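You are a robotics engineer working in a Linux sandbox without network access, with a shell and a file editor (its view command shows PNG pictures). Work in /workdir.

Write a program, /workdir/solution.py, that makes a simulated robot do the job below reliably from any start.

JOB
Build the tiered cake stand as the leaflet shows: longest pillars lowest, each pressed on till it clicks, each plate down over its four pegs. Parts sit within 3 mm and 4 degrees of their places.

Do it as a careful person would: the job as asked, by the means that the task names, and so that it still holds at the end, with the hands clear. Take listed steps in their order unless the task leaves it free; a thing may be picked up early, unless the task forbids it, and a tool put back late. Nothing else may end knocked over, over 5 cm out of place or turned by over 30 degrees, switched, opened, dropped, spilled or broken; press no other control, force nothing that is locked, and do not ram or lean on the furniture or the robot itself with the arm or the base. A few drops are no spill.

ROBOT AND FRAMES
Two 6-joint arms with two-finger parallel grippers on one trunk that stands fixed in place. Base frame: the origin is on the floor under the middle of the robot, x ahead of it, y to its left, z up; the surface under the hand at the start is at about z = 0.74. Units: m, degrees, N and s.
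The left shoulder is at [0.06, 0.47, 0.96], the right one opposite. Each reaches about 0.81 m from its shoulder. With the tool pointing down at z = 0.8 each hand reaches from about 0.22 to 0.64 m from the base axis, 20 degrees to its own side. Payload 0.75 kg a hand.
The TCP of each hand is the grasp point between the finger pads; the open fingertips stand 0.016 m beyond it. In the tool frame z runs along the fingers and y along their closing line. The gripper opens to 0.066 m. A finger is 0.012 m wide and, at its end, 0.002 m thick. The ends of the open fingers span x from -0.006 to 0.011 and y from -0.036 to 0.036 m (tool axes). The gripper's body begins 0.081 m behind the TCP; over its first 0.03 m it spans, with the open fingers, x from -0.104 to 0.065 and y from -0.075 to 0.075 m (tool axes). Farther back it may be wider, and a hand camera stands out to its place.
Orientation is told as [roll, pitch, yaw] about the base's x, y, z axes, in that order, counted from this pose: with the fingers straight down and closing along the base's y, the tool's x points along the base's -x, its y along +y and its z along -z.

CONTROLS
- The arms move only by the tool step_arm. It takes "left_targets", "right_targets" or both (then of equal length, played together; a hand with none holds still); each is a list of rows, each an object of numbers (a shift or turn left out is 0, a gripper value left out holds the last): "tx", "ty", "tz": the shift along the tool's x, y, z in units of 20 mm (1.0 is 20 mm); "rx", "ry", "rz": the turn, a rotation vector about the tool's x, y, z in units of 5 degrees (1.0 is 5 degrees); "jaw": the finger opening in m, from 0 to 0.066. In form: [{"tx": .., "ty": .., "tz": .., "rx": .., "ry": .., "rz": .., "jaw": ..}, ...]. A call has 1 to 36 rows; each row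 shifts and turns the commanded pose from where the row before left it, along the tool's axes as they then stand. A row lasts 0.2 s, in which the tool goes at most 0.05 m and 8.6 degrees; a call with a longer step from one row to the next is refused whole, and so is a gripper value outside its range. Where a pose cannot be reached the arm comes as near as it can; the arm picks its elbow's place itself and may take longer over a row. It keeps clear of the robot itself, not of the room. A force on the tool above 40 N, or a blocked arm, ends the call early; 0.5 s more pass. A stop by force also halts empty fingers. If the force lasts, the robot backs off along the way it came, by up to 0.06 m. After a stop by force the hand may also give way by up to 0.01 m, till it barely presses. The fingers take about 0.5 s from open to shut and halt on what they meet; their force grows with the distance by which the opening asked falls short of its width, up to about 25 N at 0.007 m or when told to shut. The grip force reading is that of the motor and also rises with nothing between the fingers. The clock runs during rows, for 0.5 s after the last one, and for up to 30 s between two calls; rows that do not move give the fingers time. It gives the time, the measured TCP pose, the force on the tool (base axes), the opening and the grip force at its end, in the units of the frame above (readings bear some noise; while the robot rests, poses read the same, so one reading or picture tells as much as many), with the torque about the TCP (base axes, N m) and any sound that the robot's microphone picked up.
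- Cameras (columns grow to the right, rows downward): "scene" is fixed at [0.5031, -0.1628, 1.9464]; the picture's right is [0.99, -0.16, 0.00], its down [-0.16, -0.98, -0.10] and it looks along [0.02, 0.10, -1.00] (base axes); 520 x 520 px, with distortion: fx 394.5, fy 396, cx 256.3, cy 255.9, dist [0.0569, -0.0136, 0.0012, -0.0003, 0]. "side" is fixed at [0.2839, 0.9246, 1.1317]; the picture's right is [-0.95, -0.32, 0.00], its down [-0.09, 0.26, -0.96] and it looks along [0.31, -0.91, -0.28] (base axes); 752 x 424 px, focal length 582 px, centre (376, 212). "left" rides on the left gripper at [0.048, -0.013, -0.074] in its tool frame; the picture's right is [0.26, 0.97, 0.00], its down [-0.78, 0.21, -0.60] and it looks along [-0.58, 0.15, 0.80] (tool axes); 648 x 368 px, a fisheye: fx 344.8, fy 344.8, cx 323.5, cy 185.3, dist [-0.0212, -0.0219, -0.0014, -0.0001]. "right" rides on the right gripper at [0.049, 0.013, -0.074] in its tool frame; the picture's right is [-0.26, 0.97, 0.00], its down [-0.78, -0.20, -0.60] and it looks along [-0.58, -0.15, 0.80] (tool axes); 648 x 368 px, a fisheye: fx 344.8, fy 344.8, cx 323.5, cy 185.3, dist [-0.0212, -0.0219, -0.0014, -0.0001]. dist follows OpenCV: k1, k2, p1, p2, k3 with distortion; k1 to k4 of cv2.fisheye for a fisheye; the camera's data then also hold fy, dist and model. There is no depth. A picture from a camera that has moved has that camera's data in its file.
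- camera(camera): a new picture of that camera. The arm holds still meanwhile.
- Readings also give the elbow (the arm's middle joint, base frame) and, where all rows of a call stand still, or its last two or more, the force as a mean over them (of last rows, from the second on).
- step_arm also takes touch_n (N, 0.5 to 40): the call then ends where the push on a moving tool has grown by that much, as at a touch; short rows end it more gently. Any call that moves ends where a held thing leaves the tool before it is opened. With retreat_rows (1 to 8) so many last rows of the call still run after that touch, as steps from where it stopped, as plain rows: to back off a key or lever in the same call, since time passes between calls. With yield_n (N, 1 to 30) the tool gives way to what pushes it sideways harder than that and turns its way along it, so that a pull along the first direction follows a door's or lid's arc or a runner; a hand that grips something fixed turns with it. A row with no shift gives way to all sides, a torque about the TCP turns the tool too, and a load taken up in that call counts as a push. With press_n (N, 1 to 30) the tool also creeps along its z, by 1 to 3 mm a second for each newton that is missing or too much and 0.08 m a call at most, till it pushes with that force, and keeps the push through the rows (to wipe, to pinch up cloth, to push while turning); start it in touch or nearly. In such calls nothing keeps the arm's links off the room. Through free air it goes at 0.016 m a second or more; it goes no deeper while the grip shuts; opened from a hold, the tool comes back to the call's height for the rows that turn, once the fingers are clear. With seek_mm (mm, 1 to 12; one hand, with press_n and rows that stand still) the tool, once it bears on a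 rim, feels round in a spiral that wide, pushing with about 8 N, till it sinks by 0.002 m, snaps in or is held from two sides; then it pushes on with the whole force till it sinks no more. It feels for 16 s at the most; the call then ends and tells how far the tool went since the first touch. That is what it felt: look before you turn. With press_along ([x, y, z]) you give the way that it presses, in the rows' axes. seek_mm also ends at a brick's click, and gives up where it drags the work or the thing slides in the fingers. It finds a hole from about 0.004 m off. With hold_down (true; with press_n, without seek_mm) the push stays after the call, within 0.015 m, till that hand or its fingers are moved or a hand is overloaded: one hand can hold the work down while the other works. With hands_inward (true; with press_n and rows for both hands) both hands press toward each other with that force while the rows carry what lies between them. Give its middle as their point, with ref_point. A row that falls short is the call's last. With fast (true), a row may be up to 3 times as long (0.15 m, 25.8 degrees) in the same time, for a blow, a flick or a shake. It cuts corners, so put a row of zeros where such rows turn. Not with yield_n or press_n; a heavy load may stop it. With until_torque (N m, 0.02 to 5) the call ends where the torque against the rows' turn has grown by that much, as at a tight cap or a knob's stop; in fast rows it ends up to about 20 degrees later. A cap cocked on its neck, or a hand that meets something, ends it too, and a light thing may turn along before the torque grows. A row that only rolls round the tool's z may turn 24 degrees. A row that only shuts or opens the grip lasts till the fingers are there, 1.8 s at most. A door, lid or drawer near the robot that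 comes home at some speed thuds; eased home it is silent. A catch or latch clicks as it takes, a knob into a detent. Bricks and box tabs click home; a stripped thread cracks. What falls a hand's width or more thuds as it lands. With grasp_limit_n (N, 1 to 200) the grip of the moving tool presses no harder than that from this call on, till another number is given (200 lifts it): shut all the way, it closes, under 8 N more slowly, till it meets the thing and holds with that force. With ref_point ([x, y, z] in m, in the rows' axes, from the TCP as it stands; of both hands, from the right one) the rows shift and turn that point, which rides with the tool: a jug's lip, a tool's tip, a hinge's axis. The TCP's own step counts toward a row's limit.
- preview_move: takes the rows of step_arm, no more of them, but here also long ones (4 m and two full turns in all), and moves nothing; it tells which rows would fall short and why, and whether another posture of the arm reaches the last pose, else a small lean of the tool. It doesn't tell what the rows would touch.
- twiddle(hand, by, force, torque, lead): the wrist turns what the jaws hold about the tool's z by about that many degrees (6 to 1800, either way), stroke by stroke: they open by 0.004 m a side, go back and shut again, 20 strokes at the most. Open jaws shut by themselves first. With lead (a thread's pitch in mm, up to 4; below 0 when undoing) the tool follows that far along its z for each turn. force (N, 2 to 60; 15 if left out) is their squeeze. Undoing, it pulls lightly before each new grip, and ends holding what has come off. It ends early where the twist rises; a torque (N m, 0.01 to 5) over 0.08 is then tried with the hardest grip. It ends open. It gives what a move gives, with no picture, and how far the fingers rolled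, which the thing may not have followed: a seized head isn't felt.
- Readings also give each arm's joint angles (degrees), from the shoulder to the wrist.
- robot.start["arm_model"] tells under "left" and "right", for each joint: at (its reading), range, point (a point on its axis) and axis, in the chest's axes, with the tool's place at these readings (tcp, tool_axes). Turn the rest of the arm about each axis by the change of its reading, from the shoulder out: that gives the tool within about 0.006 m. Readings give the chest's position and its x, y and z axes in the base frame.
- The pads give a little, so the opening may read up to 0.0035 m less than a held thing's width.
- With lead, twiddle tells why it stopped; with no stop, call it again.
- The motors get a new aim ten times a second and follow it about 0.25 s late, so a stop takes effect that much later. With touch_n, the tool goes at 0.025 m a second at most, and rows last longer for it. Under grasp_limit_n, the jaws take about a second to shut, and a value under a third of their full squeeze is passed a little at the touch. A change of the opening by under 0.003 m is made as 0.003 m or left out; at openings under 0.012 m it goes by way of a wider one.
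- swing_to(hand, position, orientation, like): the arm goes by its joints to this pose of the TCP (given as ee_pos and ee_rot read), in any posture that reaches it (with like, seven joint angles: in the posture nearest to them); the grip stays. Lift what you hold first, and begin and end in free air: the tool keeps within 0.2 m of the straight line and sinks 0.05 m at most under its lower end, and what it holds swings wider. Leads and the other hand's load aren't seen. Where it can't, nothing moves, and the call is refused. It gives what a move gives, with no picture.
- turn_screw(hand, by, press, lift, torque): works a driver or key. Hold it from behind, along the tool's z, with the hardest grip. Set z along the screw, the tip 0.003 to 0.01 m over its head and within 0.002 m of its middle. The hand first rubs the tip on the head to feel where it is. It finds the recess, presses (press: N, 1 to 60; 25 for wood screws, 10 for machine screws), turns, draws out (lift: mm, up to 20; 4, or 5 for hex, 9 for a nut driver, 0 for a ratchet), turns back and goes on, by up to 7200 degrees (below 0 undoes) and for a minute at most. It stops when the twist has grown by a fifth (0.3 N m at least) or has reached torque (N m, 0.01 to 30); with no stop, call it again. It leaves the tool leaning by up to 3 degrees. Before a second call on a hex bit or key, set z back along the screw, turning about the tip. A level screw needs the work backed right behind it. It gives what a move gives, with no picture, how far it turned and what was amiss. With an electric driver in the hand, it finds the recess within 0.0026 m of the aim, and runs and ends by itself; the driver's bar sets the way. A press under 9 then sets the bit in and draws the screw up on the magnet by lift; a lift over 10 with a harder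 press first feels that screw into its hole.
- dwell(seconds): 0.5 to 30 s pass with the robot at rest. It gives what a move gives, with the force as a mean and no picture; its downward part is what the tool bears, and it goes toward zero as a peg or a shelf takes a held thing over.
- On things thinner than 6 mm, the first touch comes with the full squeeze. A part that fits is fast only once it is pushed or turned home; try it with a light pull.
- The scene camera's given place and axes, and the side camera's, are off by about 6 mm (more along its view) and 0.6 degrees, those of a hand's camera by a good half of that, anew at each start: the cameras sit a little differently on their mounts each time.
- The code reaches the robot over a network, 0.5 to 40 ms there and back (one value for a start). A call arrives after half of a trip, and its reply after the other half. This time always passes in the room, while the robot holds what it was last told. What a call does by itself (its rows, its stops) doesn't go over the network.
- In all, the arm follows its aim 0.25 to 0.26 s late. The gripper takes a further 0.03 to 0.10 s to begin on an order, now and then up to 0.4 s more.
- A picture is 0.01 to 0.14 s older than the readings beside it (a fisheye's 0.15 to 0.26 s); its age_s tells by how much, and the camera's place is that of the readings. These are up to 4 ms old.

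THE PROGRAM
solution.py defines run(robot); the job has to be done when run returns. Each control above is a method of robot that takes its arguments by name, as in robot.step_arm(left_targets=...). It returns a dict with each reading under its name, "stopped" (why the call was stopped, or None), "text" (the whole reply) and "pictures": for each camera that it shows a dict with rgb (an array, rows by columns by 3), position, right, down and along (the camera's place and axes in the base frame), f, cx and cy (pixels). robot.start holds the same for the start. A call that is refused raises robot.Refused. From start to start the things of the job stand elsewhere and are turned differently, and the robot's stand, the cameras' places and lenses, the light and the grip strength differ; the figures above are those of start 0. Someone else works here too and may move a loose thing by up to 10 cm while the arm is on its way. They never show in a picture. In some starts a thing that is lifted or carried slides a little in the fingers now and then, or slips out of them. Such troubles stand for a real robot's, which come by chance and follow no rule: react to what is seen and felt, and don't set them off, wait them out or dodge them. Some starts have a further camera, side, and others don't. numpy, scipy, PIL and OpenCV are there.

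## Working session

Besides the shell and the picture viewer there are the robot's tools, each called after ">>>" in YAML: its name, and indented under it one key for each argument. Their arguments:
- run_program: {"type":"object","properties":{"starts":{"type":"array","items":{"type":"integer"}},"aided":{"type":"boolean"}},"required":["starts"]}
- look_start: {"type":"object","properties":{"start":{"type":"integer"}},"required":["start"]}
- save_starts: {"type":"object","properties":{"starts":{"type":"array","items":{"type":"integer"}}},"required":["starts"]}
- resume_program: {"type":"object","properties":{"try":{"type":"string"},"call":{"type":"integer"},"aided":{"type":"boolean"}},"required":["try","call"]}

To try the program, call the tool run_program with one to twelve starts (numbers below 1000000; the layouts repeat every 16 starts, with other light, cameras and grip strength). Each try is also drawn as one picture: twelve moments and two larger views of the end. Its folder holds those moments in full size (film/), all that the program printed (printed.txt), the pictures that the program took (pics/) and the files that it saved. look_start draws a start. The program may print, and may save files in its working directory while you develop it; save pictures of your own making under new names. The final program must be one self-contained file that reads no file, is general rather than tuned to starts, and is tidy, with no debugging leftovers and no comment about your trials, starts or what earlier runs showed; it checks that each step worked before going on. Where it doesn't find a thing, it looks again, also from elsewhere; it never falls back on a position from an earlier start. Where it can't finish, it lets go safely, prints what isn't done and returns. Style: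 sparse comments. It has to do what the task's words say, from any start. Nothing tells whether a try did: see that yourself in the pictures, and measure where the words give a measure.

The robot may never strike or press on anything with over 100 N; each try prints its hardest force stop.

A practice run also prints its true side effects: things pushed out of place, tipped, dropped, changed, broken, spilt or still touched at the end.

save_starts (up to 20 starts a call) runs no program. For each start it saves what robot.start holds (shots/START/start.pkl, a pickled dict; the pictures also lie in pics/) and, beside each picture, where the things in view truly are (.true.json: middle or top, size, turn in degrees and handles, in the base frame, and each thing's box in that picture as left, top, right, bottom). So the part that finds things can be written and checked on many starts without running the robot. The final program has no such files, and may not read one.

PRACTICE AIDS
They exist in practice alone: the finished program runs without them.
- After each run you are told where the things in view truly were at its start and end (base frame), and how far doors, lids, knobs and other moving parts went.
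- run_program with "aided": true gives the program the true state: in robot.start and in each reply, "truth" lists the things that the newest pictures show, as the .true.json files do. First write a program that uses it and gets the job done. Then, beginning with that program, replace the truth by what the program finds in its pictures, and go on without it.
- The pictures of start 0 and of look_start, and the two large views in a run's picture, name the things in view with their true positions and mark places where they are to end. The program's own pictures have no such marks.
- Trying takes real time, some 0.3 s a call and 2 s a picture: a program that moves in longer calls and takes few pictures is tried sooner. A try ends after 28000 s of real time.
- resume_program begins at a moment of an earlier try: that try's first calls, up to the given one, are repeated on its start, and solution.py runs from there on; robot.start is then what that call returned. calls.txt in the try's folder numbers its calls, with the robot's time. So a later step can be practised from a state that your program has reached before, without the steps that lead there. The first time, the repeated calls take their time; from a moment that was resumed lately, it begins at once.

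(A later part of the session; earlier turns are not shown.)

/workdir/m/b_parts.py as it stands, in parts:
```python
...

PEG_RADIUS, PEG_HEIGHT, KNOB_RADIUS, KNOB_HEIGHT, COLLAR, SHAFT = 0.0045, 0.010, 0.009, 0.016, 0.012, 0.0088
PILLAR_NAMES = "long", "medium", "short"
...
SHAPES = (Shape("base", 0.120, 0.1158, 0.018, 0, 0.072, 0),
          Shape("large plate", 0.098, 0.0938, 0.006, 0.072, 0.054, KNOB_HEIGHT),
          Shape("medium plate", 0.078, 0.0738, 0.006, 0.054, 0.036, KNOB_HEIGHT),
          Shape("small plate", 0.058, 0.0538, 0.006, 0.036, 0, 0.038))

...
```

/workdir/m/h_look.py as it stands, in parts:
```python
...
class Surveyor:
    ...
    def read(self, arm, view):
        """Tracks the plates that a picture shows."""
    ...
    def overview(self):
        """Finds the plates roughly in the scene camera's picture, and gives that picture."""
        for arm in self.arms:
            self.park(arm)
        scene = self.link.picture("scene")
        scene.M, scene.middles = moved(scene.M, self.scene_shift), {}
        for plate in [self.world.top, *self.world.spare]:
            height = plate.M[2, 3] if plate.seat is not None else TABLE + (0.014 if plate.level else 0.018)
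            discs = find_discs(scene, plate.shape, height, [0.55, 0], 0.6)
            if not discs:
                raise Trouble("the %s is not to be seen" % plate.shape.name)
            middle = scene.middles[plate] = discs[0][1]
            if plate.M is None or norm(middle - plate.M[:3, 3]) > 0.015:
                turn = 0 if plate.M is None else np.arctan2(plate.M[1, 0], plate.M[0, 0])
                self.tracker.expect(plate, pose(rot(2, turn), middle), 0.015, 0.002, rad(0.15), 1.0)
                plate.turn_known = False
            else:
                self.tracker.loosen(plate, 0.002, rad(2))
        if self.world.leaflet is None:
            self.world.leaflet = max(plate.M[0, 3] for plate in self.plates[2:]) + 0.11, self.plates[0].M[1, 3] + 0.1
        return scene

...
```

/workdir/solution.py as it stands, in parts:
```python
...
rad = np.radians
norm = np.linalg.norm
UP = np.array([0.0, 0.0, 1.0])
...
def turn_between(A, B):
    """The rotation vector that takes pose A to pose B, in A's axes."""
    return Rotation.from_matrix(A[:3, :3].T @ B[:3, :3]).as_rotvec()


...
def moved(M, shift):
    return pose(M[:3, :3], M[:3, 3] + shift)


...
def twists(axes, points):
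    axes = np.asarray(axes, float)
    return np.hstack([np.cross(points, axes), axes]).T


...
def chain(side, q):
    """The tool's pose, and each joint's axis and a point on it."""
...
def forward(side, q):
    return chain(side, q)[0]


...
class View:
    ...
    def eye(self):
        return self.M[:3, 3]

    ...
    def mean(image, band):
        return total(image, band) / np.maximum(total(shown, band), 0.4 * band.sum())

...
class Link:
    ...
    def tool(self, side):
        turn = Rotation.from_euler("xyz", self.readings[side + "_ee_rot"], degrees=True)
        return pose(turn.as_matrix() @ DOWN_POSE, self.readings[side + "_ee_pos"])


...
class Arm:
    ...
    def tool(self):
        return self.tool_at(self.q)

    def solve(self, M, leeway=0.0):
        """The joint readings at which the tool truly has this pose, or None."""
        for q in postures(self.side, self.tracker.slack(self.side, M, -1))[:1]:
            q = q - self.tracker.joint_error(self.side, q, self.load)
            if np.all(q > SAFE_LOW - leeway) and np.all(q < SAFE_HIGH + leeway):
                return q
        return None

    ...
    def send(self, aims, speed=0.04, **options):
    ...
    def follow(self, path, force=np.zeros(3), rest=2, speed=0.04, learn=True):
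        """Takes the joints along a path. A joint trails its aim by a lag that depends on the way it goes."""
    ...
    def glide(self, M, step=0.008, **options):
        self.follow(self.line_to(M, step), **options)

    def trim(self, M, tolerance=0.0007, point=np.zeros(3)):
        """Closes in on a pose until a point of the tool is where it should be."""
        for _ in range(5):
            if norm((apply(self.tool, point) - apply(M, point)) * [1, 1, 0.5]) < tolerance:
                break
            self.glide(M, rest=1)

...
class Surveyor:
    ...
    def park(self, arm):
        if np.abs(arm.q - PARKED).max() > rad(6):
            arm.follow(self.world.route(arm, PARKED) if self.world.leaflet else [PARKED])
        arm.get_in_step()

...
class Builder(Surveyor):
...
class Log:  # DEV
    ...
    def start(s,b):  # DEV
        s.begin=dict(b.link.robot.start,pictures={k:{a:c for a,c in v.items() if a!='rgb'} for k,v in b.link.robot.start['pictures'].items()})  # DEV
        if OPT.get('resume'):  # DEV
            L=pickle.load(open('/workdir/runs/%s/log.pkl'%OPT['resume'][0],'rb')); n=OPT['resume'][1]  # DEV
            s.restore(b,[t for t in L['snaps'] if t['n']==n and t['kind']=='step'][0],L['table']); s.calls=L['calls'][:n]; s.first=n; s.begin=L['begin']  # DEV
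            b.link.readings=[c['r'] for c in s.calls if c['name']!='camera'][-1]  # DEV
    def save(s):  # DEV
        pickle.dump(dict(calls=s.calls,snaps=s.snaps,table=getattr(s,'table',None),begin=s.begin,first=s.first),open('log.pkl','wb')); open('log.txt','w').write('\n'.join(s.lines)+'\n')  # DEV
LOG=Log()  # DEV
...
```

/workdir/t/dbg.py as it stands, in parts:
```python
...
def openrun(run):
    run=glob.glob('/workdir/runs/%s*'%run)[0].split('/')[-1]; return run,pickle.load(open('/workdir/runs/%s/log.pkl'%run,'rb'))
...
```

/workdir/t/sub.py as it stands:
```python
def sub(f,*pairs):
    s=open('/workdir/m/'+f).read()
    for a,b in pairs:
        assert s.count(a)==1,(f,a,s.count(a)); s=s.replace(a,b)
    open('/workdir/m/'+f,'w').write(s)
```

```bash
cd /workdir; cat m/g_plan.py m/g_table.py; cat t/build.py t/show.py t/lag.py t/sub.py; ls runs; ls runs/015*
```

```text
# ---------------------------------------------------------------- planning

TRAY, TRAY_RIM, ABOVE_CLUTTER = TABLE + 0.008, TABLE + 0.011, TABLE + 0.085
GRIP_HEIGHT = 0.042, 0.032, 0.022
GRIP_ANGLES = 50, 45, 55, 60, 65, 70, 40
SWING_ROOM = 0.022
Choice = namedtuple("Choice", "cost M jaw")
NO_CHOICE = Choice(np.inf, None, None)
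Plan = namedtuple("Plan", "cost arm part pick rest")
NO_PLAN = Plan(np.inf, None, None, None, None)


def cheapest(options, default=NO_CHOICE):
    return min([default, *options], key=lambda option: option.cost)


@functools.lru_cache(None)
def hand_points(side, jaw):
    """Points all over the hand, in the tool's axes."""
    def prism(outline, half, y=0.0):
        return [(x, y + sign * half, z) for x, z in outline for sign in (1, -1)]

    hulls = finger_hulls(jaw) + [
        prism([(-0.017, -0.075), (0.020, -0.075), (0.020, -0.105), (-0.017, -0.105)], 0.077),
        prism([(-0.104, -0.104), (-0.116, -0.125), (-0.038, -0.150), (-0.038, -0.092)], 0.030),
        prism([(0.057, -0.075), (0.066, -0.088), (0.020, -0.110), (0.040, -0.070)], 0.019, 0.013 * SIDES[side]),
        prism([(-0.040, -0.140), (0.040, -0.140), (0.040, -0.240), (-0.040, -0.240)], 0.040)]
    points = np.vstack([np.linspace(a, b, int(norm(np.subtract(a, b)) / (0.006 if i < 2 else 0.016)) + 2)
                        for i, hull in enumerate(hulls) for a, b in itertools.combinations(hull, 2)])
    return points[np.unique((points / 0.003).round(), axis=0, return_index=True)[1]]


def laden_points(arm):
    """Points all over the hand and what it holds."""
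    points = [hand_points(arm.side, round(max(arm.jaw, arm.opening), 2))]
    for row in arm.part.cylinders(inverse(arm.hold)) if arm.part else ():
        points += [apply(along(row[3:6], row[:3]), ring(r, int(400 * r) + 5, z))
                   for z in (0, row[6]) for r in np.arange(row[7], 0, -0.015)]
    return np.vstack(points)


def hold_at(height, depth, heading, tilt, roll=np.pi):
    """The tool's pose in a part's axes, with the part's axis this deep between the pads."""
    R = tool_axes(heading, tilt, roll)
    return pose(R, UP * height - R @ [FINGER_X, 0, depth])


def pinch(heading, tilt, roll=np.pi):
    """A hold on a knob or peg, with the fingertips just above the plate."""
    return hold_at(0.003 + 0.008 * np.cos(tilt) + 0.005 * np.sin(tilt), 0.008, heading, tilt, roll)


def fingers_down(M, hold):
    """The tool's pose for a pillar lying at M, rolled so that the fingers come from above."""
    return along(M[:3, 2], M[:3, 3]) @ pose(rot(2, -np.pi / 2 - heading_of(hold))) @ hold


def strain(q):
    """Grows toward the ends of the joints' ranges and the straight wrist."""
    free = np.degrees(np.minimum(q - SAFE_LOW, SAFE_HIGH - q))
    return np.exp(-free / [10, 4, 6, 15, 6, 4]).sum()


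class World:
    """What stands where, and how much room it leaves the hands."""

    def __init__(self, plates):
        self.plates, self.loose = plates, []
        self.site = self.leaflet = self.table = None
        self.squeeze = 0.0

    @property
    def top(self):
        return [plate for plate in self.plates if plate.placed][-1]

    @property
    def spare(self):
        return [plate for plate in self.plates if not plate.placed]

    def obstacles(self, *left_out):
        """Cylinders for all parts but these; a plate that is left out takes its pillars with it."""
        plates = [plate for plate in self.plates if plate not in left_out]
        things = plates + [pillar for plate in plates for pillar in plate.pillars()]
        return solids(things + [pillar for pillar in self.loose if pillar not in left_out])

    def outlook(self, tier):
        """The space that the stand will fill by the time that these pillars go on."""
        pieces, z = [], TABLE
        for shape, body in zip(SHAPES[:tier + 1], PILLAR_BODY):
            pieces.append((0, 0, z, z + shape.thickness, shape.radius))
            z += shape.thickness + body
            pieces.append((0, 0, z - body, z + 0.008, shape.pegs + COLLAR))
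        return upright(pose(p=[*self.site[:2], 0]), pieces)

    def spots(self):
        """Level places with room for a pillar, each with a cost."""
        table, spots = self.table, []
        for point in table.GRID[::5, ::5].reshape(-1, 3):
            inside = table.at(table.inside, [point])[0]
            if inside > 0.055 and point[0] < self.leaflet[0] - 0.08:
                if table.at(table.on_tray, [point])[0] > 0.05:
                    spots.append((0, point + (TRAY - TABLE) * UP))
                elif table.at(table.on_wood, [point])[0] > 0.055:
                    spots.append((0.4 + 4 * np.exp(-inside / 0.05), point))
        return spots

    def room(self, M, points, cylinders, floor=TRAY_RIM, tip_floor=None):
        """The least gap around a tool's points, less an allowance that grows away from the fingertips."""
        reach, points = norm(points, axis=1), apply(M, points)
        gaps = np.minimum(points[:, 2] - np.where(reach < 0.04, tip_floor or floor, floor), points[:, 0] - 0.17)
        behind = (points[:, 1] > self.leaflet[1]) & (points[:, 2] < 1.05)
        gaps[behind] = np.minimum(gaps[behind], self.leaflet[0] - points[behind, 0])
        tops = np.maximum(cylinders[:, 2], cylinders[:, 2] + cylinders[:, 5] * cylinders[:, 6])
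        near = (norm(cylinders[:, :2] - M[:2, 3], axis=1) < cylinders[:, 6] + cylinders[:, 7] + 0.25)
        near &= tops > points[:, 2].min() - 0.06
        low = points[:, 2] < tops[near].max(initial=0) + 0.06
        if low.any():
            gaps[low] = np.minimum(gaps[low], cylinder_gaps(points[low], cylinders[near]).min(1))
        return min((gaps - 0.0015 - 0.035 * np.minimum(reach, 0.15)).min(), 0.04)

    def choose(self, arm, poses, jaws, cylinders, tip_floor=None, rise=0.05, shoulder_limit=np.inf):
        """The best of these poses for the hand to come straight down to, and to open or shut in."""
        best = NO_CHOICE
        for M in poses:
            qs = arm.solve(M), arm.solve(moved(M, UP * rise))
            if qs[0] is None or qs[1] is None or qs[0][1] > shoulder_limit or np.abs(qs[0] - qs[1]).max() > rad(45):
                continue
            for jaw in jaws:
                cost = max(map(strain, qs)) + 40 * (jaws[0] - jaw)
                points, room = hand_points(arm.side, jaw), np.inf
                for lift in (0, 0.015, 0.04):
                    if cost < best.cost and room > 0:
                        gap = self.room(moved(M, UP * lift), points, cylinders, tip_floor=tip_floor)
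                        room = min(room, gap + self.squeeze)
                if 0 < room < np.inf:
                    best = cheapest([Choice(cost + 3 * np.exp(-room / 0.003), M, jaw)], best)
        return best

    def pick(self, arm, pillar, others, degrees, roll=np.pi, height=None):
        """The best way to take a pillar with the fingers at this angle to its axis."""
        height, tilt = height or GRIP_HEIGHT[pillar.tier], rad(degrees)
        if pillar.standing:
            poses = [pillar.M @ hold_at(height, 0.005, heading, tilt, roll) for heading in rad(np.arange(0, 360, 10))]
            return self.choose(arm, poses, (0.044, 0.038), others)
        M = fingers_down(pillar.M, hold_at(height, 0.008, 0, tilt, roll))
        return self.choose(arm, [M], (0.044, 0.038, 0.032), others, M[2, 3] - 0.03)

    def any_picks(self, arm, pillar):
        """Ways to take a pillar that need not suit setting it on a peg."""
        others = self.obstacles(pillar)
        if pillar.standing:
            return [self.pick(arm, pillar, others, degrees, roll) for degrees in (40, 50) for roll in (0, np.pi)]
        heights = {round(h, 3) for h in (0.021, pillar.body / 2, pillar.body - 0.025)}
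        picks = [self.pick(arm, pillar, others, degrees, roll, height)
                 for degrees in range(45, 140, 15) for roll in (0, np.pi) for height in heights]
        if pillar.body < WIDE - 0.018:
            middle = along(pillar.M[:3, 2], apply(pillar.M, UP * (pillar.body / 2 + 0.004))) @ pose(rot(0, -np.pi / 2))
            poses = [middle @ hold_at(0, 0.008, 0, rad(degrees), roll)
                     for degrees in range(-45, 46, 15) for roll in (0, np.pi)]
            by_ends = self.choose(arm, poses, (WIDE,), others, middle[2, 3] - 0.03)
            picks.append(by_ends._replace(cost=by_ends.cost + 1.5))
        return picks

    def next_peg(self, arm):
        """The empty peg farthest from this arm, so that no pillar stands in the way of a later one."""
        plate = self.top
        return max(set(range(4)) - plate.filled, key=lambda i: norm(apply(plate.M, plate.pegs[i]) - shoulder(arm.side)))

    def seat(self, arm, hold):
        """The best way to set a pillar that is held so on the next peg, with shoulder travel left for pressing."""
        peg = apply(self.top.M, self.top.pegs[self.next_peg(arm)])
        poses = [pose(rot(2, heading), peg) @ hold for heading in rad(np.arange(0, 360, 5))]
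        return self.choose(arm, poses, (0.044, 0.038, 0.034), self.obstacles(), rise=0.025, shoulder_limit=rad(63.2))

    def seat_costs(self, arm):
        height = GRIP_HEIGHT[self.top.level]
        return {degrees: self.seat(arm, hold_at(height, 0.007, 0, rad(degrees))).cost + abs(degrees - 50) / 25
                for degrees in GRIP_ANGLES}

    def direct_plan(self, arm, pillar, others, seat_costs, best=NO_PLAN):
        """The cheapest pick of a pillar that also lets the arm set it on the next peg, or else best."""
        for degrees, cost in seat_costs.items():
            if cost < best.cost:
                pick = self.pick(arm, pillar, others, degrees)
                best = cheapest([Plan(cost + pick.cost, arm, pillar, pick, None)], best)
        return best

    def lay_down(self, arm, pillar, hold, rest):
        """The way to lay a held pillar at a resting pose."""
        M = fingers_down(rest, hold)
        jaws = (WIDE,) if abs(hold[2, 1]) > 0.7 else (0.044,)
        return self.choose(arm, [M], jaws, self.obstacles(pillar), M[2, 3] - 0.03)

    def rests(self, arm, pillar, setter, seat_costs):
        """Poses to lay a pillar in with their costs, lowest for those from which the setter can mount it."""
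        others, rests = np.vstack([self.obstacles(pillar), self.outlook(pillar.tier)]), []
        spots = [(cost + sum(4 * abs(norm((spot - shoulder(each.side))[:2]) - 0.47) for each in (arm, setter))
                  + 2 * norm(spot - pillar.middle), spot) for cost, spot in self.spots()
                 if cylinder_gaps(spot[None] + UP * COLLAR, others).min() > pillar.body / 2 + 0.025]
        for cost, spot in sorted(spots, key=lambda item: item[0])[:16:2]:
            for axis in ring(1, 12):
                rest = along(axis, spot + UP * COLLAR - axis * pillar.body / 2)
                then = self.direct_plan(setter, Pillar(pillar.tier, rest), others, seat_costs)
                rests.append((cost + min(then.cost, 12), rest))
        return sorted(rests, key=lambda item: item[0])

    def staging_plan(self, arm, pillar, setter, seat_costs):
        """The cheapest way to lay a pillar somewhere better."""
        best = NO_PLAN
        picks = sorted((pick for pick in self.any_picks(arm, pillar) if pick.M is not None), key=lambda pick: pick.cost)
        for (cost, rest), pick in itertools.product(self.rests(arm, pillar, setter, seat_costs) if picks else (), picks):
            if cost + pick.cost < best.cost:
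                drop = self.lay_down(arm, pillar, inverse(pillar.M) @ pick.M, rest)
                best = cheapest([Plan(cost + pick.cost + drop.cost, arm, pillar, pick, rest)], best)
        return best

    def best_site(self):
        """The place near the base, on bare wood, that both arms reach best."""
        table, base = self.table, self.plates[0].M[:3, 3]
        shifts = np.array(list(itertools.product(range(-22, 9), range(-16, 17), [0]))) * 0.005

        def clearance(points):
            return np.minimum(table.at(table.on_wood, points), table.at(table.inside, points) + 0.005)

        needed = min(SHAPES[0].radius + 0.012, clearance([base])[0])
        free = (clearance(base + shifts) >= needed) & (clearance(base + shifts / 2) >= needed - 0.003)
        right, left = (norm((base + shifts - shoulder(side))[:, :2], axis=1) for side in SIDES)
        costs = 60 * np.maximum(right - 0.65, 0) + 45 * np.maximum(left - 0.69, 0) + 6 * norm(shifts, axis=1)
        return base + shifts[np.argmin(np.where(free, costs + 0.4 * shifts.any(1), np.inf))]

    def drag_plan(self, arm, shift):
        """The cheapest hold on a peg of the base that leads the way."""
        base, best = self.plates[0], NO_PLAN
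        for index, peg in enumerate(base.pegs):
            trailing = 1 - unit(base.M[:3, :3] @ peg) @ unit(shift)
            others = np.vstack([self.around(base), np.delete(base.cylinders()[1:], index, 0)])
            for degrees in (10, 20, 30, 40) if trailing < 0.6 else ():
                poses = [base.M @ pose(p=peg) @ pinch(heading, rad(degrees)) for heading in rad(np.arange(0, 360, 15))]
                pick = self.choose(arm, [M for M in poses if arm.solve(moved(M, shift)) is not None], (0.034,), others, TABLE)
                best = cheapest([Plan(pick.cost + 4 * trailing + degrees / 60, arm, base, pick, None)], best)
        return best

    def homes(self, plate):
        """The four poses in which a plate lies over the pillars of the one below."""
        below = self.plates[plate.level - 1]
        height = PILLAR_BODY[below.level] + plate.shape.thickness
        return [below.M @ pose(rot(2, turn), UP * height) for turn in rad([45, 135, 225, 315])]

    def home_cost(self, arm, q, M):
        ends = arm.solve(M), arm.solve(moved(M, UP * 0.025))
        if ends[0] is None or ends[1] is None:
            return np.inf
        return max(map(strain, ends)) + 2.5 * (abs(ends[0][5] - q[5]) > rad(130))

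    def around(self, plate):
        """The obstacles for fingers that come down beside a plate's knob or pegs."""
        return np.vstack([self.obstacles(plate), plate.cylinders(moved(plate.M, -0.006 * UP))[:1]])

    def plate_plan(self, arm, plate):
        """The cheapest pick of a plate by its knob that also lets the arm bring it home."""
        best, others = NO_PLAN, np.vstack([self.around(plate), plate.cylinders()[1:-1]])
        for degrees, roll in [(d, np.pi) for d in range(10, 51, 5)] + [(d, 0) for d in (0, 10, 20, 40, 45, 50)]:
            for heading in rad(np.arange(0, 360, 5)):
                hold = pinch(heading, rad(degrees), roll)
                q = arm.solve(plate.M @ hold)
                if q is not None:
                    cost = min(self.home_cost(arm, q, home @ hold) for home in self.homes(plate)) + abs(degrees - 20) / 40
                    if cost + strain(q) < best.cost:
                        pick = self.choose(arm, [plate.M @ hold], (0.044,), others, TABLE)
                        best = cheapest([Plan(cost + pick.cost, arm, plate, pick, None)], best)
        return best

    def swing_room(self, arm, M, points=None):
        points = laden_points(arm) if points is None else points
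        return self.room(M, points, self.obstacles(arm.part), ABOVE_CLUTTER)

    def hover(self, arm, M):
        """The lowest pose straight above M from which the arm can swing freely, or else the highest one."""
        points, q = laden_points(arm), arm.solve(M, rad(4))
        while self.swing_room(arm, M, points) < SWING_ROOM:
            higher = arm.solve(moved(M, 0.01 * UP), rad(1))
            if higher is None or (q is not None and np.abs(higher - q).max() > rad(20)):
                break
            M, q = moved(M, 0.01 * UP), higher
        return M

    def route(self, arm, goal):
        """Joint angles to pass through on the way to a goal, raising the arm as far as needed."""
        points, start, routes = laden_points(arm), arm.q, []
        needed = min([SWING_ROOM] + [self.swing_room(arm, arm.tool_at(q), points) for q in (start, goal)]) - 0.004
        for first, last in ((0, 0), (0, 6), (6, 0), (6, 6), (0, 14), (14, 0), (14, 14), (24, 24), (36, 36)):
            lifts = rad([[0, -first, 0, 0, 0, 0], [0, -last, 0, 0, 0, 0]])
            stops = [start, start + lifts[0], goal + lifts[1], goal]
            path = np.vstack([np.linspace(a, b, int(np.abs((b - a) * [1, 1, 1, 0.4, 0.5, 0.3]).max() / rad(2.5)) + 2)
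                              for a, b in zip(stops, stops[1:])])
            room = min(self.swing_room(arm, arm.tool_at(q), points) for q in path)
            routes.append((room, stops))
            if room >= needed:
                break
        room, stops = max(routes, key=lambda route: route[0])
        if room < min(needed, 0.003):
            raise Trouble("no free way for the %s arm" % arm.side)
        return stops[1:]


# ---------------------------------------------------------------- the table

class Table:
    """A map from the scene camera of how far each spot lies inside the table, on bare wood and on a tray."""
    STEP = 0.005
    XS, YS = np.arange(0.1, 0.95, STEP), np.arange(-0.9, 0.9, STEP)
    GRID = np.stack(np.broadcast_arrays(XS[:, None], YS, TABLE), -1)

    def __init__(self, scene, plates):
        pixels = scene.project(self.GRID)
        red, green, blue = (np.log(sample(cv2.medianBlur(image, 3), pixels) + 6)
                            for image in (scene.red, scene.green, scene.blue))
        middles = np.array([plate.M[:2, 3] for plate in plates])
        gaps = [norm(self.GRID[..., :2] - plate.M[:2, 3], axis=-1) - plate.shape.radius for plate in plates]
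        hue = 1.6 * green - blue - 0.6 * red
        hue -= np.percentile(hue[(gaps[0] > 0.015) & (gaps[0] < 0.04)], 65)
        across = (self.YS > middles[:, 1].min() - 0.24) & (self.YS < middles[:, 1].max() + 0.19)
        profile = np.percentile((np.clip(hue, -0.15, 0.03) + 0.2 * green)[:, across], 60, axis=1)
        rise = ndimage.gaussian_filter1d(profile, 1.5, order=1) * (self.XS > 0.24) * (self.XS < middles[0, 0] - 0.08)
        self.front = self.XS[rise.argmax()]
        top = (self.XS[:, None] > self.front) & across
        wood = (np.abs(hue) < 0.075) & (np.min(gaps[1:], 0) > 0.008) | (gaps[0] < 0.012)
        wood = ndimage.binary_opening(wood, np.ones((3, 3)))
        patches, _ = ndimage.label(wood)
        wood = ~ndimage.binary_opening(~wood | (np.bincount(patches.ravel())[patches] < 200), np.ones((9, 9)))
        self.inside, self.on_wood, self.on_tray = (
            self.STEP * ndimage.distance_transform_edt(mask) for mask in (top, wood | ~top, ~wood & top))

    def at(self, chart, points):
        return sample(chart, ((np.asarray(points)[..., :2] - self.GRID[0, 0, :2]) / self.STEP)[..., ::-1])
import glob,sys,re
s=''.join(open(f).read() for f in sorted(glob.glob('/workdir/m/*.py')))
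if len(sys.argv)>1 and sys.argv[1]=='final':
    s=s.replace('    try:  # DEV\n        builder.build()\n','    builder.build()\n')
    s=''.join(l for l in s.splitlines(True) if not l.rstrip().endswith('# DEV')).rstrip()+'\n'
else:
    opt=eval('dict(%s)'%(sys.argv[1] if len(sys.argv)>1 else ''))
    s+='OPT.update(%r)\n'%opt
    s=s.replace('raise SystemExit','raise Halt').replace('    finally: LOG.save()','    except Halt: pass\n    finally: LOG.save()')+'class Halt(BaseException): pass\n'
    if 'resume' in opt:
        s=s.replace('    builder = Builder(robot)\n','''    L=pickle.load(open('/workdir/runs/%s/log.pkl'%OPT['resume'][0],'rb'))
    robot.start.update({k:v for k,v in L['begin'].items() if k!='pictures'}); robot.start['pictures']={k:dict(v,rgb=np.zeros((368,648,3),np.uint8)) for k,v in L['begin']['pictures'].items()}
    builder = Builder(robot)\n''')
compile(s,'solution.py','exec'); open('/workdir/solution.py','w').write(s); print(len(s.splitlines()),'lines')
import sys,re,glob
for d in sys.argv[1:]:
  for f in sorted(glob.glob('/workdir/runs/%s*/log.txt'%d)):
    print('==',f.split('/')[-2]); out=''
    for l in open(f):
        l=l.strip(); w=l.split()
        if not w or w[0] in('view','miss','confirm','closed','held','press','track'):
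            if not w: continue
            if w[0]=='track' and w[2]=='False': out+=' F%s'%w[3][1]
            if w[0]=='view': out+=' v'
            if w[0]=='confirm': out+=' c'+l[l.index('share')+6:][:4]+re.sub(r'\s+',',',l[l.index('['):].replace('[ ','['))+('' if w[7]=='0' else ' strange'+w[7])
            if w[0]=='held': out+=' h'+w[5]
            if w[0]=='press': out+=' '+w[2]+('!' if 'snap' in l else '')
            continue
        if w[0]=='STEP': out+='\n%s/%.0fs'%(w[1],float(w[3]))
        elif w[0]=='take': out+=' '+w[1][0]+w[2]+' $'+w[4]+' a'+w[w.index('angle')+1]+(' STAGE' if 'stage' in l else '')
        elif w[0]=='found': out+=' found'+''.join(x[:2] for x in re.findall(r'\d[SL]\(',l))
        else: out+=' '+re.sub(r'\s+',' ',l)
    print(out)
exec(open('/workdir/t/dbg.py').read())
def series(run,L,side):
    out=[]; snaps={t['n']:t for t in L['snaps']}; i=list(SIDES).index(side); C=None
    for n,c in enumerate(L['calls']):
        if n in snaps: C=forward(side,snaps[n]['arms'][i]['command'])
        rows=c['args'].get(side+'_targets')
        if not rows or C is None: continue
        r=c['r']; rough=rad(r[side+'_joint angles'])[[0,1,3,4,5,6]]; near=lambda M:min(postures(side,M),key=lambda q:np.abs(q-rough).sum(),default=rough)
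        for w in rows: C=C@pose(spin(rad(5)*np.array([w['rx'],w['ry'],w['rz']])),0.02*np.array([w['tx'],w['ty'],w['tz']]))
        out.append((n+1,len(rows),np.degrees(near(C)),np.degrees(near(rp(r,side))),rows[-1]['jaw']))
    return out
if __name__=='__main__':
    run,L=openrun(sys.argv[1]); S=series(run,L,sys.argv[2]); np.set_printoptions(precision=2,formatter={'float':lambda x:'%6.2f'%x})
    for a,b in zip(S,S[1:]):
        if int(sys.argv[3])<=b[0]<=int(sys.argv[4]): print(b[0],'%2d'%b[1],'dc',b[2]-a[2],'dq',b[3]-a[3],'lag',b[3]-b[2])
def sub(f,*pairs):
    s=open('/workdir/m/'+f).read()
    for a,b in pairs:
        assert s.count(a)==1,(f,a,s.count(a)); s=s.replace(a,b)
    open('/workdir/m/'+f,'w').write(s)
002_start10
003_start0
004_start4
005_start14
005_start9
006_start9
007_start9
008_start9
009_start9
010_start9
011_start16
011_start17
011_start18
011_start19
011_start20
011_start21
011_start22
011_start23
012_start24
012_start25
012_start26
012_start27
012_start28
012_start29
012_start30
012_start31
013_start25
014_start25
015_start25
calls.txt
film
film.png
log.pkl
log.txt
pics
printed.txt
solution.py
```

```bash
cd /workdir; cat t/dbg.py; python3 t/show.py 014 015; python3 t/lag.py 015 right 249 330 | cut -c1-170
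```

```text
exec(open('/workdir/t/common.py').read())
class FakeRobot:
    class Refused(Exception): pass
def pic(run,L,n):
    """picture returned by call n (1-based)"""
    c=L['calls'][n-1]; k=list(c['r']['pictures'])[0]
    files=sorted(glob.glob('/workdir/runs/%s/pics/*.png'%run),key=lambda f:int(f.split('/')[-1].split('_')[0]))
    f=files[-1-sum(x['name']=='camera' for x in L['calls'][n:])]; assert f.endswith(k+'.png'),f
    return dict(c['r']['pictures'][k],rgb=cv2.imread(f)[...,::-1].copy())
def openrun(run):
    run=glob.glob('/workdir/runs/%s*'%run)[0].split('/')[-1]; return run,pickle.load(open('/workdir/runs/%s/log.pkl'%run,'rb'))
def state(run,L,n,kind=None):
    """builder as of the last snapshot at or before n calls"""
    r=FakeRobot(); r.start=dict(L['begin'],pictures={k:dict(v,rgb=np.zeros((368,648,3),np.uint8)) for k,v in L['begin']['pictures'].items()})
    b=Builder(r); st=[t for t in L['snaps'] if t['n']<=n and kind in(None,t['kind'])][-1]; LOG.restore(b,st,L['table'])
    b.link.readings=([L['begin']]+[c['r'] for c in L['calls'][:n] if c['name']!='camera'])[-1]
    return b
def relook(run,L,n):
    b=state(run,L,n-1); p=pic(run,L,n); side=list(L['calls'][n-1]['r']['pictures'])[0]
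    b.link.robot.camera=lambda camera:dict(pictures={camera:p}); arm=[a for a in b.arms if a.side==side][0]
    return b,arm,b.look(arm)
def draw(v,b,extra=()):
    im=v.rgb[...,::-1].copy(); e=cv2.morphologyEx(v.free,cv2.MORPH_GRADIENT,np.ones((2,2)))>0; im[e]=(255,120,0)
    for p in [*b.world.loose,*extra,*(q for pl in b.plates for q in pl.pillars())]:
        im[cv2.morphologyEx(v.silhouette(p.cylinders()),cv2.MORPH_GRADIENT,np.ones((2,2)))>0]=(0,0,255)
    for p in b.plates:
        P=apply(p.M,np.vstack([ring(p.shape.white,60),p.holes,p.pegs+UP*0.01]))
        for a in v.project(P[unit(P-v.eye)@v.M[:3,2]>0.4]): cv2.circle(im,tuple(np.clip(a,-99,999).round().astype(int).tolist()),1,(0,200,0),-1)
    return im
def truth(L,n,name=''):
    return [(t['name'],t['centre'],t.get('tilt'),t.get('yaw')) for t in L['calls'][n-1]['r'].get('truth',[]) if name in t['name']]
== 014_start25

0/0s v F0 v v v v v v v v v v v found2L2L2L2L found0S0S1L1S0S1S0S1S missing [0, 0, 0] site [ 0.512 -0.032 0.758] [0. 0. 0.]
30/72s r0 $0.3 a50 c0.79[-0.6,0.5,0.9] h49.5 v F3 h48.9 3.0 2.6 1.7!
62/129s r0 $0.1 a50 c0.79[-0.2,0.3,0.9] h49.8 h49.8 2.2 1.4!
83/163s r0 $0.1 a50 c0.75[-0.1,-0.3,0.9] h49.5 v h49.3 2.8 1.8!
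113/221s r0 $0.1 a50 c0.80[-0.,-0.5,0.9] h50.6 h49.2 2.3 1.2!
134/253s rplate $0.4 a20 hang 152 True (1, (26), 29, (3), 3, (0.8)) [-0.4 0.6 -0.2] [ 0. -0.2 -0.2] hang 155 True (1, (29), 29, (3), 3, (0.3)) [ 0.3 0. -0.1] [0.1 0.2 0.3] -0.6! -0.6! v plate lies [-0.3 -0.1 -0.7] [ 0.2 -0.1 0.2]
168/302s r1 $0.1 a50 c0.80[0.1,-0.6,0.7] h49.5 v h48.9 2.1!
194/341s r1 $0.1 a50 c0.71[0.1,-0.4,0.7] h49.4 h48.9 3.6 2.8!
222/386s r1 $0.1 a50 c0.75[0.3,-0.2,0.7] h49.5 h49.2 3.1 2.0!
249/428s r1 $0.6 a50 c0.00[0.,0.,0.] TROUBLE 252 a medium pillar is not where it was
252/436s v v v found1L missing [0, 0, 0] site [ 0.511 -0.033 0.758] [0. 0. 0.]
261/457s r1 $0.6 a50 c0.31[-0.1,0.6,-0.,] TROUBLE 263 a medium pillar is not where it was
263/461s v v v found1L missing [0, 0, 0] site [ 0.511 -0.033 0.759] [0. 0. 0.]
272/481s r1 $0.5 a50 c0.00[0.,0.,0.] TROUBLE 274 a medium pillar is not where it was
== 015_start25

249/428s r1 $0.6 a50 v c0.62[-0.4,-1.8,-0.,] h50.0 h50.0 1.7 0.8!
278/476s lplate $1.4 a40 hang 296 True (2, (32), 32, (3), 3, (0.4)) [-0.5 0.2 -0.4] [-0.5 -0.6 0.2] hang 299 True (2, (32), 32, (3), 3, (0.2)) [ 0.1 -0.1 -0.4] [ 0.5 0.3 -0.1] 5.7! 5.6! hang 311 True (2, (31), 31, (2), 3, (0.3)) [0. 0.2 0.3] [ 0. 0.7 -0.6] -2.6! -2.5! v plate lies [-1.2 0.6 -2.3] [ 0.3 -0.5 -0.1]
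324/545s l2 $0.3 a50 v c0.67[0.4,-0.1,0.4] h49.3 v h48.4 0.2 -0.3!
353/609s l2 $1.3 a50 v c0.57[-0.,0.3,0.2] h50.5 v h50.1 1.5 0.6!
384/661s l2 $2.1 a105 STAGE Fo v c0.52[0.6,1.4,0.7]
403/705s l2 $0.7 a50 v c0.67[-2.2,0.8,0.3] h48.7 h49.7 1.8 0.9!
429/750s l2 $2.0 a105 STAGE v c0.50[0.5,1.,0.3]
446/791s l2 $0.3 a50 F3 v c0.69[-3.,-1.8,0.3] h47.8 h50.2 1.8 1.5 0.4!
473/834s v lplate $0.9 a40 v hang 494 False (3, (46), 51, (0), 2, (0.7)) [0. 0. 0.] [0. 0. 0.] hang 497 True (3, (45), 51, (2), 2, (0.6)) [-0.5 0.4 0.2] [ 0. 0. -0.6] -0.6! -0.7! v plate lies [ 0.8 -0. -2.8] [-0.8 0.1 -0.3]
252 12 dc [ 10.93  21.59 -20.44   1.88  30.91 -37.70] dq [ 10.67  20.87 -20.34   1.47  30.98 -37.78] lag [ -0.21   0.31   0.34  -0.16  -0.02   0.14]
253  8 dc [  0.00   4.77   2.29   0.10  -5.73  -1.37] dq [  0.02   4.58   2.19   0.23  -5.66  -1.33] lag [ -0.19   0.11   0.24  -0.03   0.04   0.18]
254  2 dc [  0.00   0.17  -0.74   0.00  -0.09   0.00] dq [ -0.01   0.12  -0.04  -0.05  -0.27  -0.03] lag [ -0.19   0.06   0.94  -0.08  -0.14   0.16]
255  7 dc [  0.00   4.73  -0.23   0.07  -4.42  -1.18] dq [ -0.02   4.71  -0.27   0.23  -4.41  -1.05] lag [ -0.21   0.05   0.89   0.08  -0.13   0.29]
256  6 dc [  0.00   3.57  -0.42   0.00  -3.01  -0.87] dq [  0.06   3.69  -0.71  -0.08  -3.02  -1.10] lag [ -0.15   0.17   0.61   0.00  -0.15   0.07]
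257  2 dc [ -0.24  -1.00   0.69   0.07   0.00   0.41] dq [ -0.03  -0.06   0.06   0.03  -0.02   0.27] lag [  0.05   1.11  -0.01  -0.04  -0.17  -0.08]
258  2 dc [  0.00  -0.06   0.20   0.09  -0.00   0.00] dq [  0.01   0.05  -0.06  -0.01   0.10   0.09] lag [  0.06   1.22  -0.27  -0.14  -0.06   0.01]
259  2 dc [ -0.00  -0.11   0.25   0.10   0.01   0.00] dq [  0.02  -0.04   0.39  -0.03  -0.01   0.01] lag [  0.08   1.29  -0.13  -0.27  -0.09   0.02]
260  2 dc [ -0.01  -0.07  -0.71   0.13   0.00  -0.25] dq [ -0.17  -0.01  -0.30   0.46  -0.00  -0.22] lag [ -0.08   1.35   0.27   0.05  -0.09   0.05]
261  2 dc [  0.32  -0.06   0.70  -0.52   0.00   0.00] dq [  0.02  -0.04   0.50  -0.42  -0.34  -0.09] lag [ -0.37   1.37   0.07   0.15  -0.43  -0.04]
262  1 dc [  0.00   0.00   0.00   0.00   0.00   0.00] dq [ -0.00  -0.01   0.00  -0.04   0.12  -0.06] lag [ -0.38   1.36   0.07   0.11  -0.31  -0.10]
263 16 dc [ -0.00 -14.25  -1.27  -0.28  14.51   3.66] dq [  0.33 -14.30  -0.98  -0.42  14.79   3.76] lag [ -0.05   1.31   0.36  -0.04  -0.03  -0.00]
264 21 dc [ 49.56  11.35 -20.97 -71.42 -39.78  75.71] dq [ 49.58   9.75 -20.23 -71.28 -39.57  76.04] lag [ -0.03  -0.29   1.09   0.10   0.18   0.33]
266  6 dc [ -0.37   3.05  -0.05  -2.07  -1.79   2.18] dq [ -0.32   3.88  -0.73  -1.75  -1.74   1.30] lag [  0.02   0.53   0.41   0.43   0.24  -0.56]
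268  2 dc [  0.00  -1.56   1.15  -0.45  -0.21   0.96] dq [  0.01   0.05   0.38  -0.54  -0.28   1.10] lag [  0.03   2.14  -0.35   0.34   0.17  -0.41]
269  2 dc [  0.00  -0.66   0.38   0.00  -0.00  -0.00] dq [ -0.11  -0.69   0.75  -0.06  -0.19   0.20] lag [ -0.08   2.11   0.02   0.28  -0.02  -0.21]
270  2 dc [  0.10  -0.05  -0.74   0.27   0.11  -0.33] dq [  0.01   0.00  -0.27   0.06   0.08  -0.02] lag [ -0.18   2.16   0.48   0.08  -0.05   0.10]
271  2 dc [  0.10  -0.05  -0.05  -0.00   0.15  -0.18] dq [ -0.01  -0.35  -0.05   0.00   0.02  -0.27] lag [ -0.28   1.86   0.48   0.08  -0.17   0.01]
272  2 dc [  0.10   1.46  -0.00  -0.00   0.13   0.00] dq [  0.03   0.05   0.07  -0.06   0.11   0.27] lag [ -0.36   0.46   0.55   0.01  -0.19   0.29]
273  9 dc [  0.06   1.80   0.96  -1.68  -1.20   2.79] dq [  0.18   1.54   0.52  -1.71  -0.91   2.65] lag [ -0.25   0.19   0.11  -0.02   0.10   0.15]
274  3 dc [  0.00   0.49   0.33   2.63  -0.14   0.00] dq [ -0.20  -0.01  -0.32   1.14  -0.02  -0.17] lag [ -0.44  -0.31  -0.55  -1.51   0.22  -0.02]
275  3 dc [  0.04   0.51   0.30   2.65  -0.11   0.00] dq [ -0.31  -0.34   0.17   1.54  -0.68   0.24] lag [ -0.79  -1.16  -0.68  -2.61  -0.35   0.21]
276  4 dc [ -0.56  -2.27  -0.90  -2.68  -0.28   0.38] dq [  0.01  -0.07   0.15  -0.19  -0.11  -0.09] lag [ -0.22   1.03   0.37  -0.12  -0.18  -0.26]
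277  1 dc [  0.00   0.00   0.00   0.00   0.00   0.00] dq [  0.02   0.03  -0.05  -0.12   0.04   0.07] lag [ -0.21   1.07   0.32  -0.23  -0.15  -0.19]
278 11 dc [  0.00  -6.72  -3.86   6.17   5.48 -10.50] dq [  0.12  -5.73  -3.40   6.28   5.58  -9.80] lag [ -0.08   2.06   0.77  -0.12  -0.05   0.51]
279 31 dc [-80.58 -33.51  -7.31  51.88  45.28  92.44] dq [-80.33 -34.28  -7.52  51.85  45.30  91.98] lag [  0.17   1.28   0.56  -0.15  -0.04   0.04]
```

```bash
cd /workdir; python3 - <<'E'
exec(open('t/sub.py').read())
sub('b_parts.py',('0.0045, 0.010, 0.009, 0.016, 0.012, 0.0088','0.0045, 0.010, 0.009, 0.017, 0.012, 0.0088'),('0.0938, 0.006,','0.0938, 0.005,'),('0.0738, 0.006,','0.0738, 0.005,'),('0.0538, 0.006, 0.036, 0, 0.038','0.0538, 0.005, 0.036, 0, 0.039'))
sub('h_look.py',('(0.014 if plate.level else 0.018)','(0.013 if plate.level else 0.018)'))
exec(open('t/dbg.py').read())
run,L=openrun('015')
for n,side in ((107,'right'),(155,'right'),(214,'right'),(267,'right'),(299,'left'),(345,'left'),(376,'left'),(497,'left')):
    r=[c['r'] for c in L['calls'][:n] if c['name']!='camera'][-1]
    print(side,np.array(r[side+'_joint angles'])[[0,1,3,4,5,6]].tolist(),r[side+'_ee_pos'],r[side+'_ee_rot'])
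E
```

```text
right [39.3, 49.3, 73.7, 65.2, 40.2, 82.7] [0.4629, 0.0108, 0.8184] [1.3, 49.9, -89.1]
right [43.3, 48.6, 50.0, 2.2, 60.9, -3.8] [0.5143, -0.0321, 0.8818] [0.9, -20.6, 46.2]
right [56.0, 47.2, 63.0, -48.6, 40.9, -109.9] [0.507, 0.0172, 0.8829] [0.9, 48.1, -164.0]
right [60.9, 39.1, 79.3, -58.2, 51.2, -86.0] [0.4531, -0.0363, 0.8808] [2.4, 48.7, -177.6]
left [41.4, 52.7, 40.0, 26.7, 60.1, 129.9] [0.5082, -0.0293, 0.9208] [-1.5, 37.0, 95.8]
left [54.1, 50.0, 47.1, -30.5, 38.8, -142.6] [0.5258, -0.0653, 0.9438] [-3.8, 50.6, 145.2]
left [42.1, 49.7, 48.6, 42.1, 53.0, 114.0] [0.4822, -0.0561, 0.9308] [-2.4, 47.6, 88.2]
left [47.4, 42.9, 48.0, 6.4, 49.9, -14.6] [0.5036, -0.0378, 0.9797] [3.7, -39.4, -61.0]
```

```bash
cd /workdir; cat > t/exp1.py <<'E'
def run(robot):
    b=Builder(robot); rng=np.random.default_rng(int(abs(robot.start['left_ee_pos'][0])*1e4))
    poses=[('right',[43.3,46.6,50,2.2,60.9,-3.8]),('right',[56,45.2,63,-48.6,40.9,-109.9]),('right',[60.9,37.1,79.3,-58.2,51.2,-86]),('left',[41.4,52.7,40,26.7,60.1,129.9]),('left',[54.1,50,47.1,-30.5,38.8,-142.6]),('left',[47.4,42.9,48,6.4,49.9,-14.6])]
    for a in b.arms: b.park(a)
    res={}
    def jac(arm):
        M,axes,points=chain(arm.side,arm.q); return twists(axes,points-M[:3,3])
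    def err(arm,M): return (M[:3,3]-arm.tool[:3,3])
    def nudge(arm,M,nimble,band,gain,rows,tol=0.0004):
        way=arm.way.copy(); n=0
        for _ in range(4):
            e=err(arm,M)[:2]
            if norm(e)<tol: break
            J=jac(arm)[:2]*nimble; step=gain*nimble*(J.T@np.linalg.solve(J@J.T+1e-4*np.eye(2),e))
            new=np.where(np.abs(step)>rad(0.04),np.sign(step),way)
            arm.send([arm.command+step+(new-way)/2*rad(band)]*rows); way=new; n+=1
        return n
    def sink(arm,d):
        M=forward(arm.side,arm.command); arm.send([arm.command+np.linalg.solve(jac(arm),[0,0,-d,0,0,0])]*2)
    for side,qd in poses:
        arm=[a for a in b.arms if a.side==side][0]
        for o in b.arms:
            if o is not arm: b.park(o)
        M0=forward(side,rad(qd))
        for trial in range(4):
            off=np.r_[rng.normal(0,0.0012,2),0]
            for alg in 'ABCDE':
                arm.lags=rad([[-0.2,-0.25,-0.4,-0.1,-0.05,-0.1],[0.05,1.25,0.25,0.3,0.3,0.1]]) if trial==0 and alg=='A' else arm.lags
                keep=arm.lags.copy()
                arm.follow([arm.solve(moved(M0,[*rng.normal(0,0.004,2),0.04]),rad(5))]); arm.glide(moved(M0,UP*0.012)); M=moved(M0,off); n0=len(LOG.calls)
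                if alg=='A':
                    keep=arm.lags.copy(); arm.trim(moved(M,UP*0.004),0.0005); e1=err(arm,M); arm.glide(moved(M,-UP*0.002),0.003,learn=False); arm.lags=keep
                elif alg=='C':
                    for h in (0.008,0.005,0.003,0.0015,0,-0.002):
                        e1=err(arm,moved(M,UP*h)); e=e1*[0.8,0.8,1]; e[2]=min(e[2],-0.0005)
                        arm.send([arm.command+np.linalg.solve(jac(arm),np.r_[e,0,0,0])]*2)
                else:
                    q=arm.q; arm.glide(moved(M,UP*0.003),learn=False,rest=1); arm.way=np.sign(arm.q-q)
                    if alg=='B': nudge(arm,M,np.array([0.12,0,0,1,1,0]),np.array([0.15,0,0,0.25,0.25,0]),0.9,3)
                    if alg=='D': nudge(arm,M,np.array([0.12,0,0,1,1,0]),np.zeros(6),1.0,3)
                    if alg=='E': nudge(arm,M,np.array([0.5,0,0,0.3,1,0]),np.array([0.1,0,0,0.15,0.15,0]),0.9,2)
                    e1=err(arm,M); sink(arm,0.002-e1[2])
                e2=err(arm,M); res.setdefault(alg,[]).append((norm(e1[:2])*1e3,norm(e2[:2])*1e3,e2[2]*1e3,len(LOG.calls)-n0,np.degrees(norm(turn_between(arm.tool,M)))))
    for a in b.arms: b.park(a)
    for k,v in res.items():
        v=np.array(v); print(k,'mean',v.mean(0).round(2),'max',v.max(0).round(1),'by pose',v[:,1].reshape(-1,4).mean(1).round(1))
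    LOG.start(b); LOG.save()
E
python3 t/build.py; cat t/exp1.py >> solution.py
```

```text
1994 lines
```

>>> run_program:
  starts: [25]
  aided: true

```text
start 25: the program crashed; ended at 543 s after 453 calls; force stops 0; side effects: none; picture: runs/016_start25/film.png
truly, at the start (base frame, m): cake stand base middle [0.513, -0.032, 0.754], turned -89.0 degrees; large cake plate middle [0.55, -0.341, 0.759], turned -100.0 degrees; medium cake plate middle [0.58, 0.275, 0.759], turned -92.0 degrees; small cake plate middle [0.42, 0.346, 0.77], turned -92.0 degrees; long pillar middle [0.436, -0.23, 0.789], turned -100.0 degrees; long pillar middle [0.426, -0.289, 0.789], turned -100.0 degrees; long pillar middle [0.416, -0.348, 0.789], turned -100.0 degrees; long pillar middle [0.406, -0.408, 0.789], turned -100.0 degrees; medium pillar middle [0.38, -0.221, 0.782], turned -100.0 degrees; medium pillar middle [0.37, -0.28, 0.782], turned -100.0 degrees; medium pillar middle [0.351, -0.358, 0.76], turned -20.0 degrees; medium pillar middle [0.351, -0.398, 0.782], turned -100.0 degrees; short pillar middle [0.394, 0.262, 0.76], turned -122.0 degrees; short pillar middle [0.468, 0.216, 0.76], turned -100.0 degrees; short pillar middle [0.392, 0.13, 0.756], turned -134.0 degrees; short pillar middle [0.335, 0.169, 0.757], turned 133.0 degrees
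truly, at the end (base frame, m): cake stand base middle [0.513, -0.032, 0.754], turned -89.0 degrees; large cake plate middle [0.55, -0.341, 0.759], turned -100.0 degrees; medium cake plate middle [0.58, 0.275, 0.759], turned -92.0 degrees; small cake plate middle [0.42, 0.346, 0.77], turned -92.0 degrees; long pillar middle [0.436, -0.23, 0.789], turned -100.0 degrees; long pillar middle [0.426, -0.289, 0.789], turned -100.0 degrees; long pillar middle [0.416, -0.348, 0.789], turned -100.0 degrees; long pillar middle [0.406, -0.408, 0.789], turned -100.0 degrees; medium pillar middle [0.38, -0.221, 0.782], turned -100.0 degrees; medium pillar middle [0.37, -0.28, 0.782], turned -100.0 degrees; medium pillar middle [0.351, -0.358, 0.76], turned -20.0 degrees; medium pillar middle [0.351, -0.398, 0.782], turned -100.0 degrees; short pillar middle [0.394, 0.262, 0.76], turned -122.0 degrees; short pillar middle [0.468, 0.216, 0.76], turned -100.0 degrees; short pillar middle [0.392, 0.13, 0.756], turned -134.0 degrees; short pillar middle [0.335, 0.169, 0.757], turned 133.0 degrees
Traceback (most recent call last):
  File "solution.py", line 2024, in run
    arm.follow([arm.solve(moved(M0,[*rng.normal(0,0.004,2),0.04]),rad(5))]); arm.glide(moved(M0,UP*0.012)); M=moved(M0,off); n0=len(LOG.calls)
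    ~~~~~~~~~~^^^^^^^^^^^^^^^^^^^^^^^^^^^^^^^^^^^^^^^^^^^^^^^^^^^^^^^^^^^^^
  File "solution.py", line 989, in follow
    turning = np.abs(goal - at) > rad([0.02, 0.02, 0.03, 0.08, 0.06, 0.15])
                     ~~~~~^~~~
TypeError: unsupported operand type(s) for -: 'NoneType' and 'float'
```

```bash
cd /workdir; sed -i 's/\[41.4,52.7,40,26.7,60.1,129.9\]/[41.4,50.7,46,26.7,57.1,129.9]/; s/rng.normal(0,0.004,2),0.04\]/rng.normal(0,0.002,2),0.03]/' t/exp1.py; python3 t/build.py; cat t/exp1.py >> solution.py
```

```text
1994 lines
```

>>> run_program:
  starts: [25]
  aided: true

```text
start 25: the program ran to its end; ended at 1013 s after 879 calls; force stops 0; side effects: none; picture: runs/017_start25/film.png
truly, at the start (base frame, m): cake stand base middle [0.513, -0.032, 0.754], turned -89.0 degrees; large cake plate middle [0.55, -0.341, 0.759], turned -100.0 degrees; medium cake plate middle [0.58, 0.275, 0.759], turned -92.0 degrees; small cake plate middle [0.42, 0.346, 0.77], turned -92.0 degrees; long pillar middle [0.436, -0.23, 0.789], turned -100.0 degrees; long pillar middle [0.426, -0.289, 0.789], turned -100.0 degrees; long pillar middle [0.416, -0.348, 0.789], turned -100.0 degrees; long pillar middle [0.406, -0.408, 0.789], turned -100.0 degrees; medium pillar middle [0.38, -0.221, 0.782], turned -100.0 degrees; medium pillar middle [0.37, -0.28, 0.782], turned -100.0 degrees; medium pillar middle [0.351, -0.358, 0.76], turned -20.0 degrees; medium pillar middle [0.351, -0.398, 0.782], turned -100.0 degrees; short pillar middle [0.394, 0.262, 0.76], turned -122.0 degrees; short pillar middle [0.468, 0.216, 0.76], turned -100.0 degrees; short pillar middle [0.392, 0.13, 0.756], turned -134.0 degrees; short pillar middle [0.335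, 0.169, 0.757], turned 133.0 degrees
truly, at the end (base frame, m): cake stand base middle [0.513, -0.032, 0.754], turned -89.0 degrees; large cake plate middle [0.55, -0.341, 0.759], turned -100.0 degrees; medium cake plate middle [0.58, 0.275, 0.759], turned -92.0 degrees; small cake plate middle [0.42, 0.346, 0.77], turned -92.0 degrees; long pillar middle [0.436, -0.23, 0.789], turned -100.0 degrees; long pillar middle [0.426, -0.289, 0.789], turned -100.0 degrees; long pillar middle [0.416, -0.348, 0.789], turned -100.0 degrees; long pillar middle [0.406, -0.408, 0.789], turned -100.0 degrees; medium pillar middle [0.38, -0.221, 0.782], turned -100.0 degrees; medium pillar middle [0.37, -0.28, 0.782], turned -100.0 degrees; medium pillar middle [0.351, -0.358, 0.76], turned -20.0 degrees; medium pillar middle [0.351, -0.398, 0.782], turned -100.0 degrees; short pillar middle [0.394, 0.262, 0.76], turned -122.0 degrees; short pillar middle [0.468, 0.216, 0.76], turned -100.0 degrees; short pillar middle [0.392, 0.13, 0.756], turned -134.0 degrees; short pillar middle [0.335, 0.169, 0.757], turned 133.0 degrees
A mean [1.08 1.18 2.16 5.71 0.39] max [3.7 2.4 8.6 6.  0.8] by pose [0.9 0.9 1.7 1.2 0.9 1.5]
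B mean [0.61 0.92 1.12 5.12 0.62] max [1.4 1.8 8.9 6.  1.3] by pose [0.8 0.6 0.8 1.2 1.2 1. ]
C mean [0.78 0.87 1.59 6.   0.69] max [1.8 1.6 7.3 6.  1.8] by pose [0.8 1.1 1.  1.  0.8 0.5]
D mean [0.54 0.67 0.45 4.96 0.68] max [1.6 2.  3.5 6.  1.6] by pose [0.5 0.4 0.9 0.5 1.  0.7]
E mean [0.71 0.99 0.81 4.54 0.52] max [2.5 2.3 5.1 6.  1. ] by pose [1.1 1.2 1.  0.5 1.3 0.8]
```

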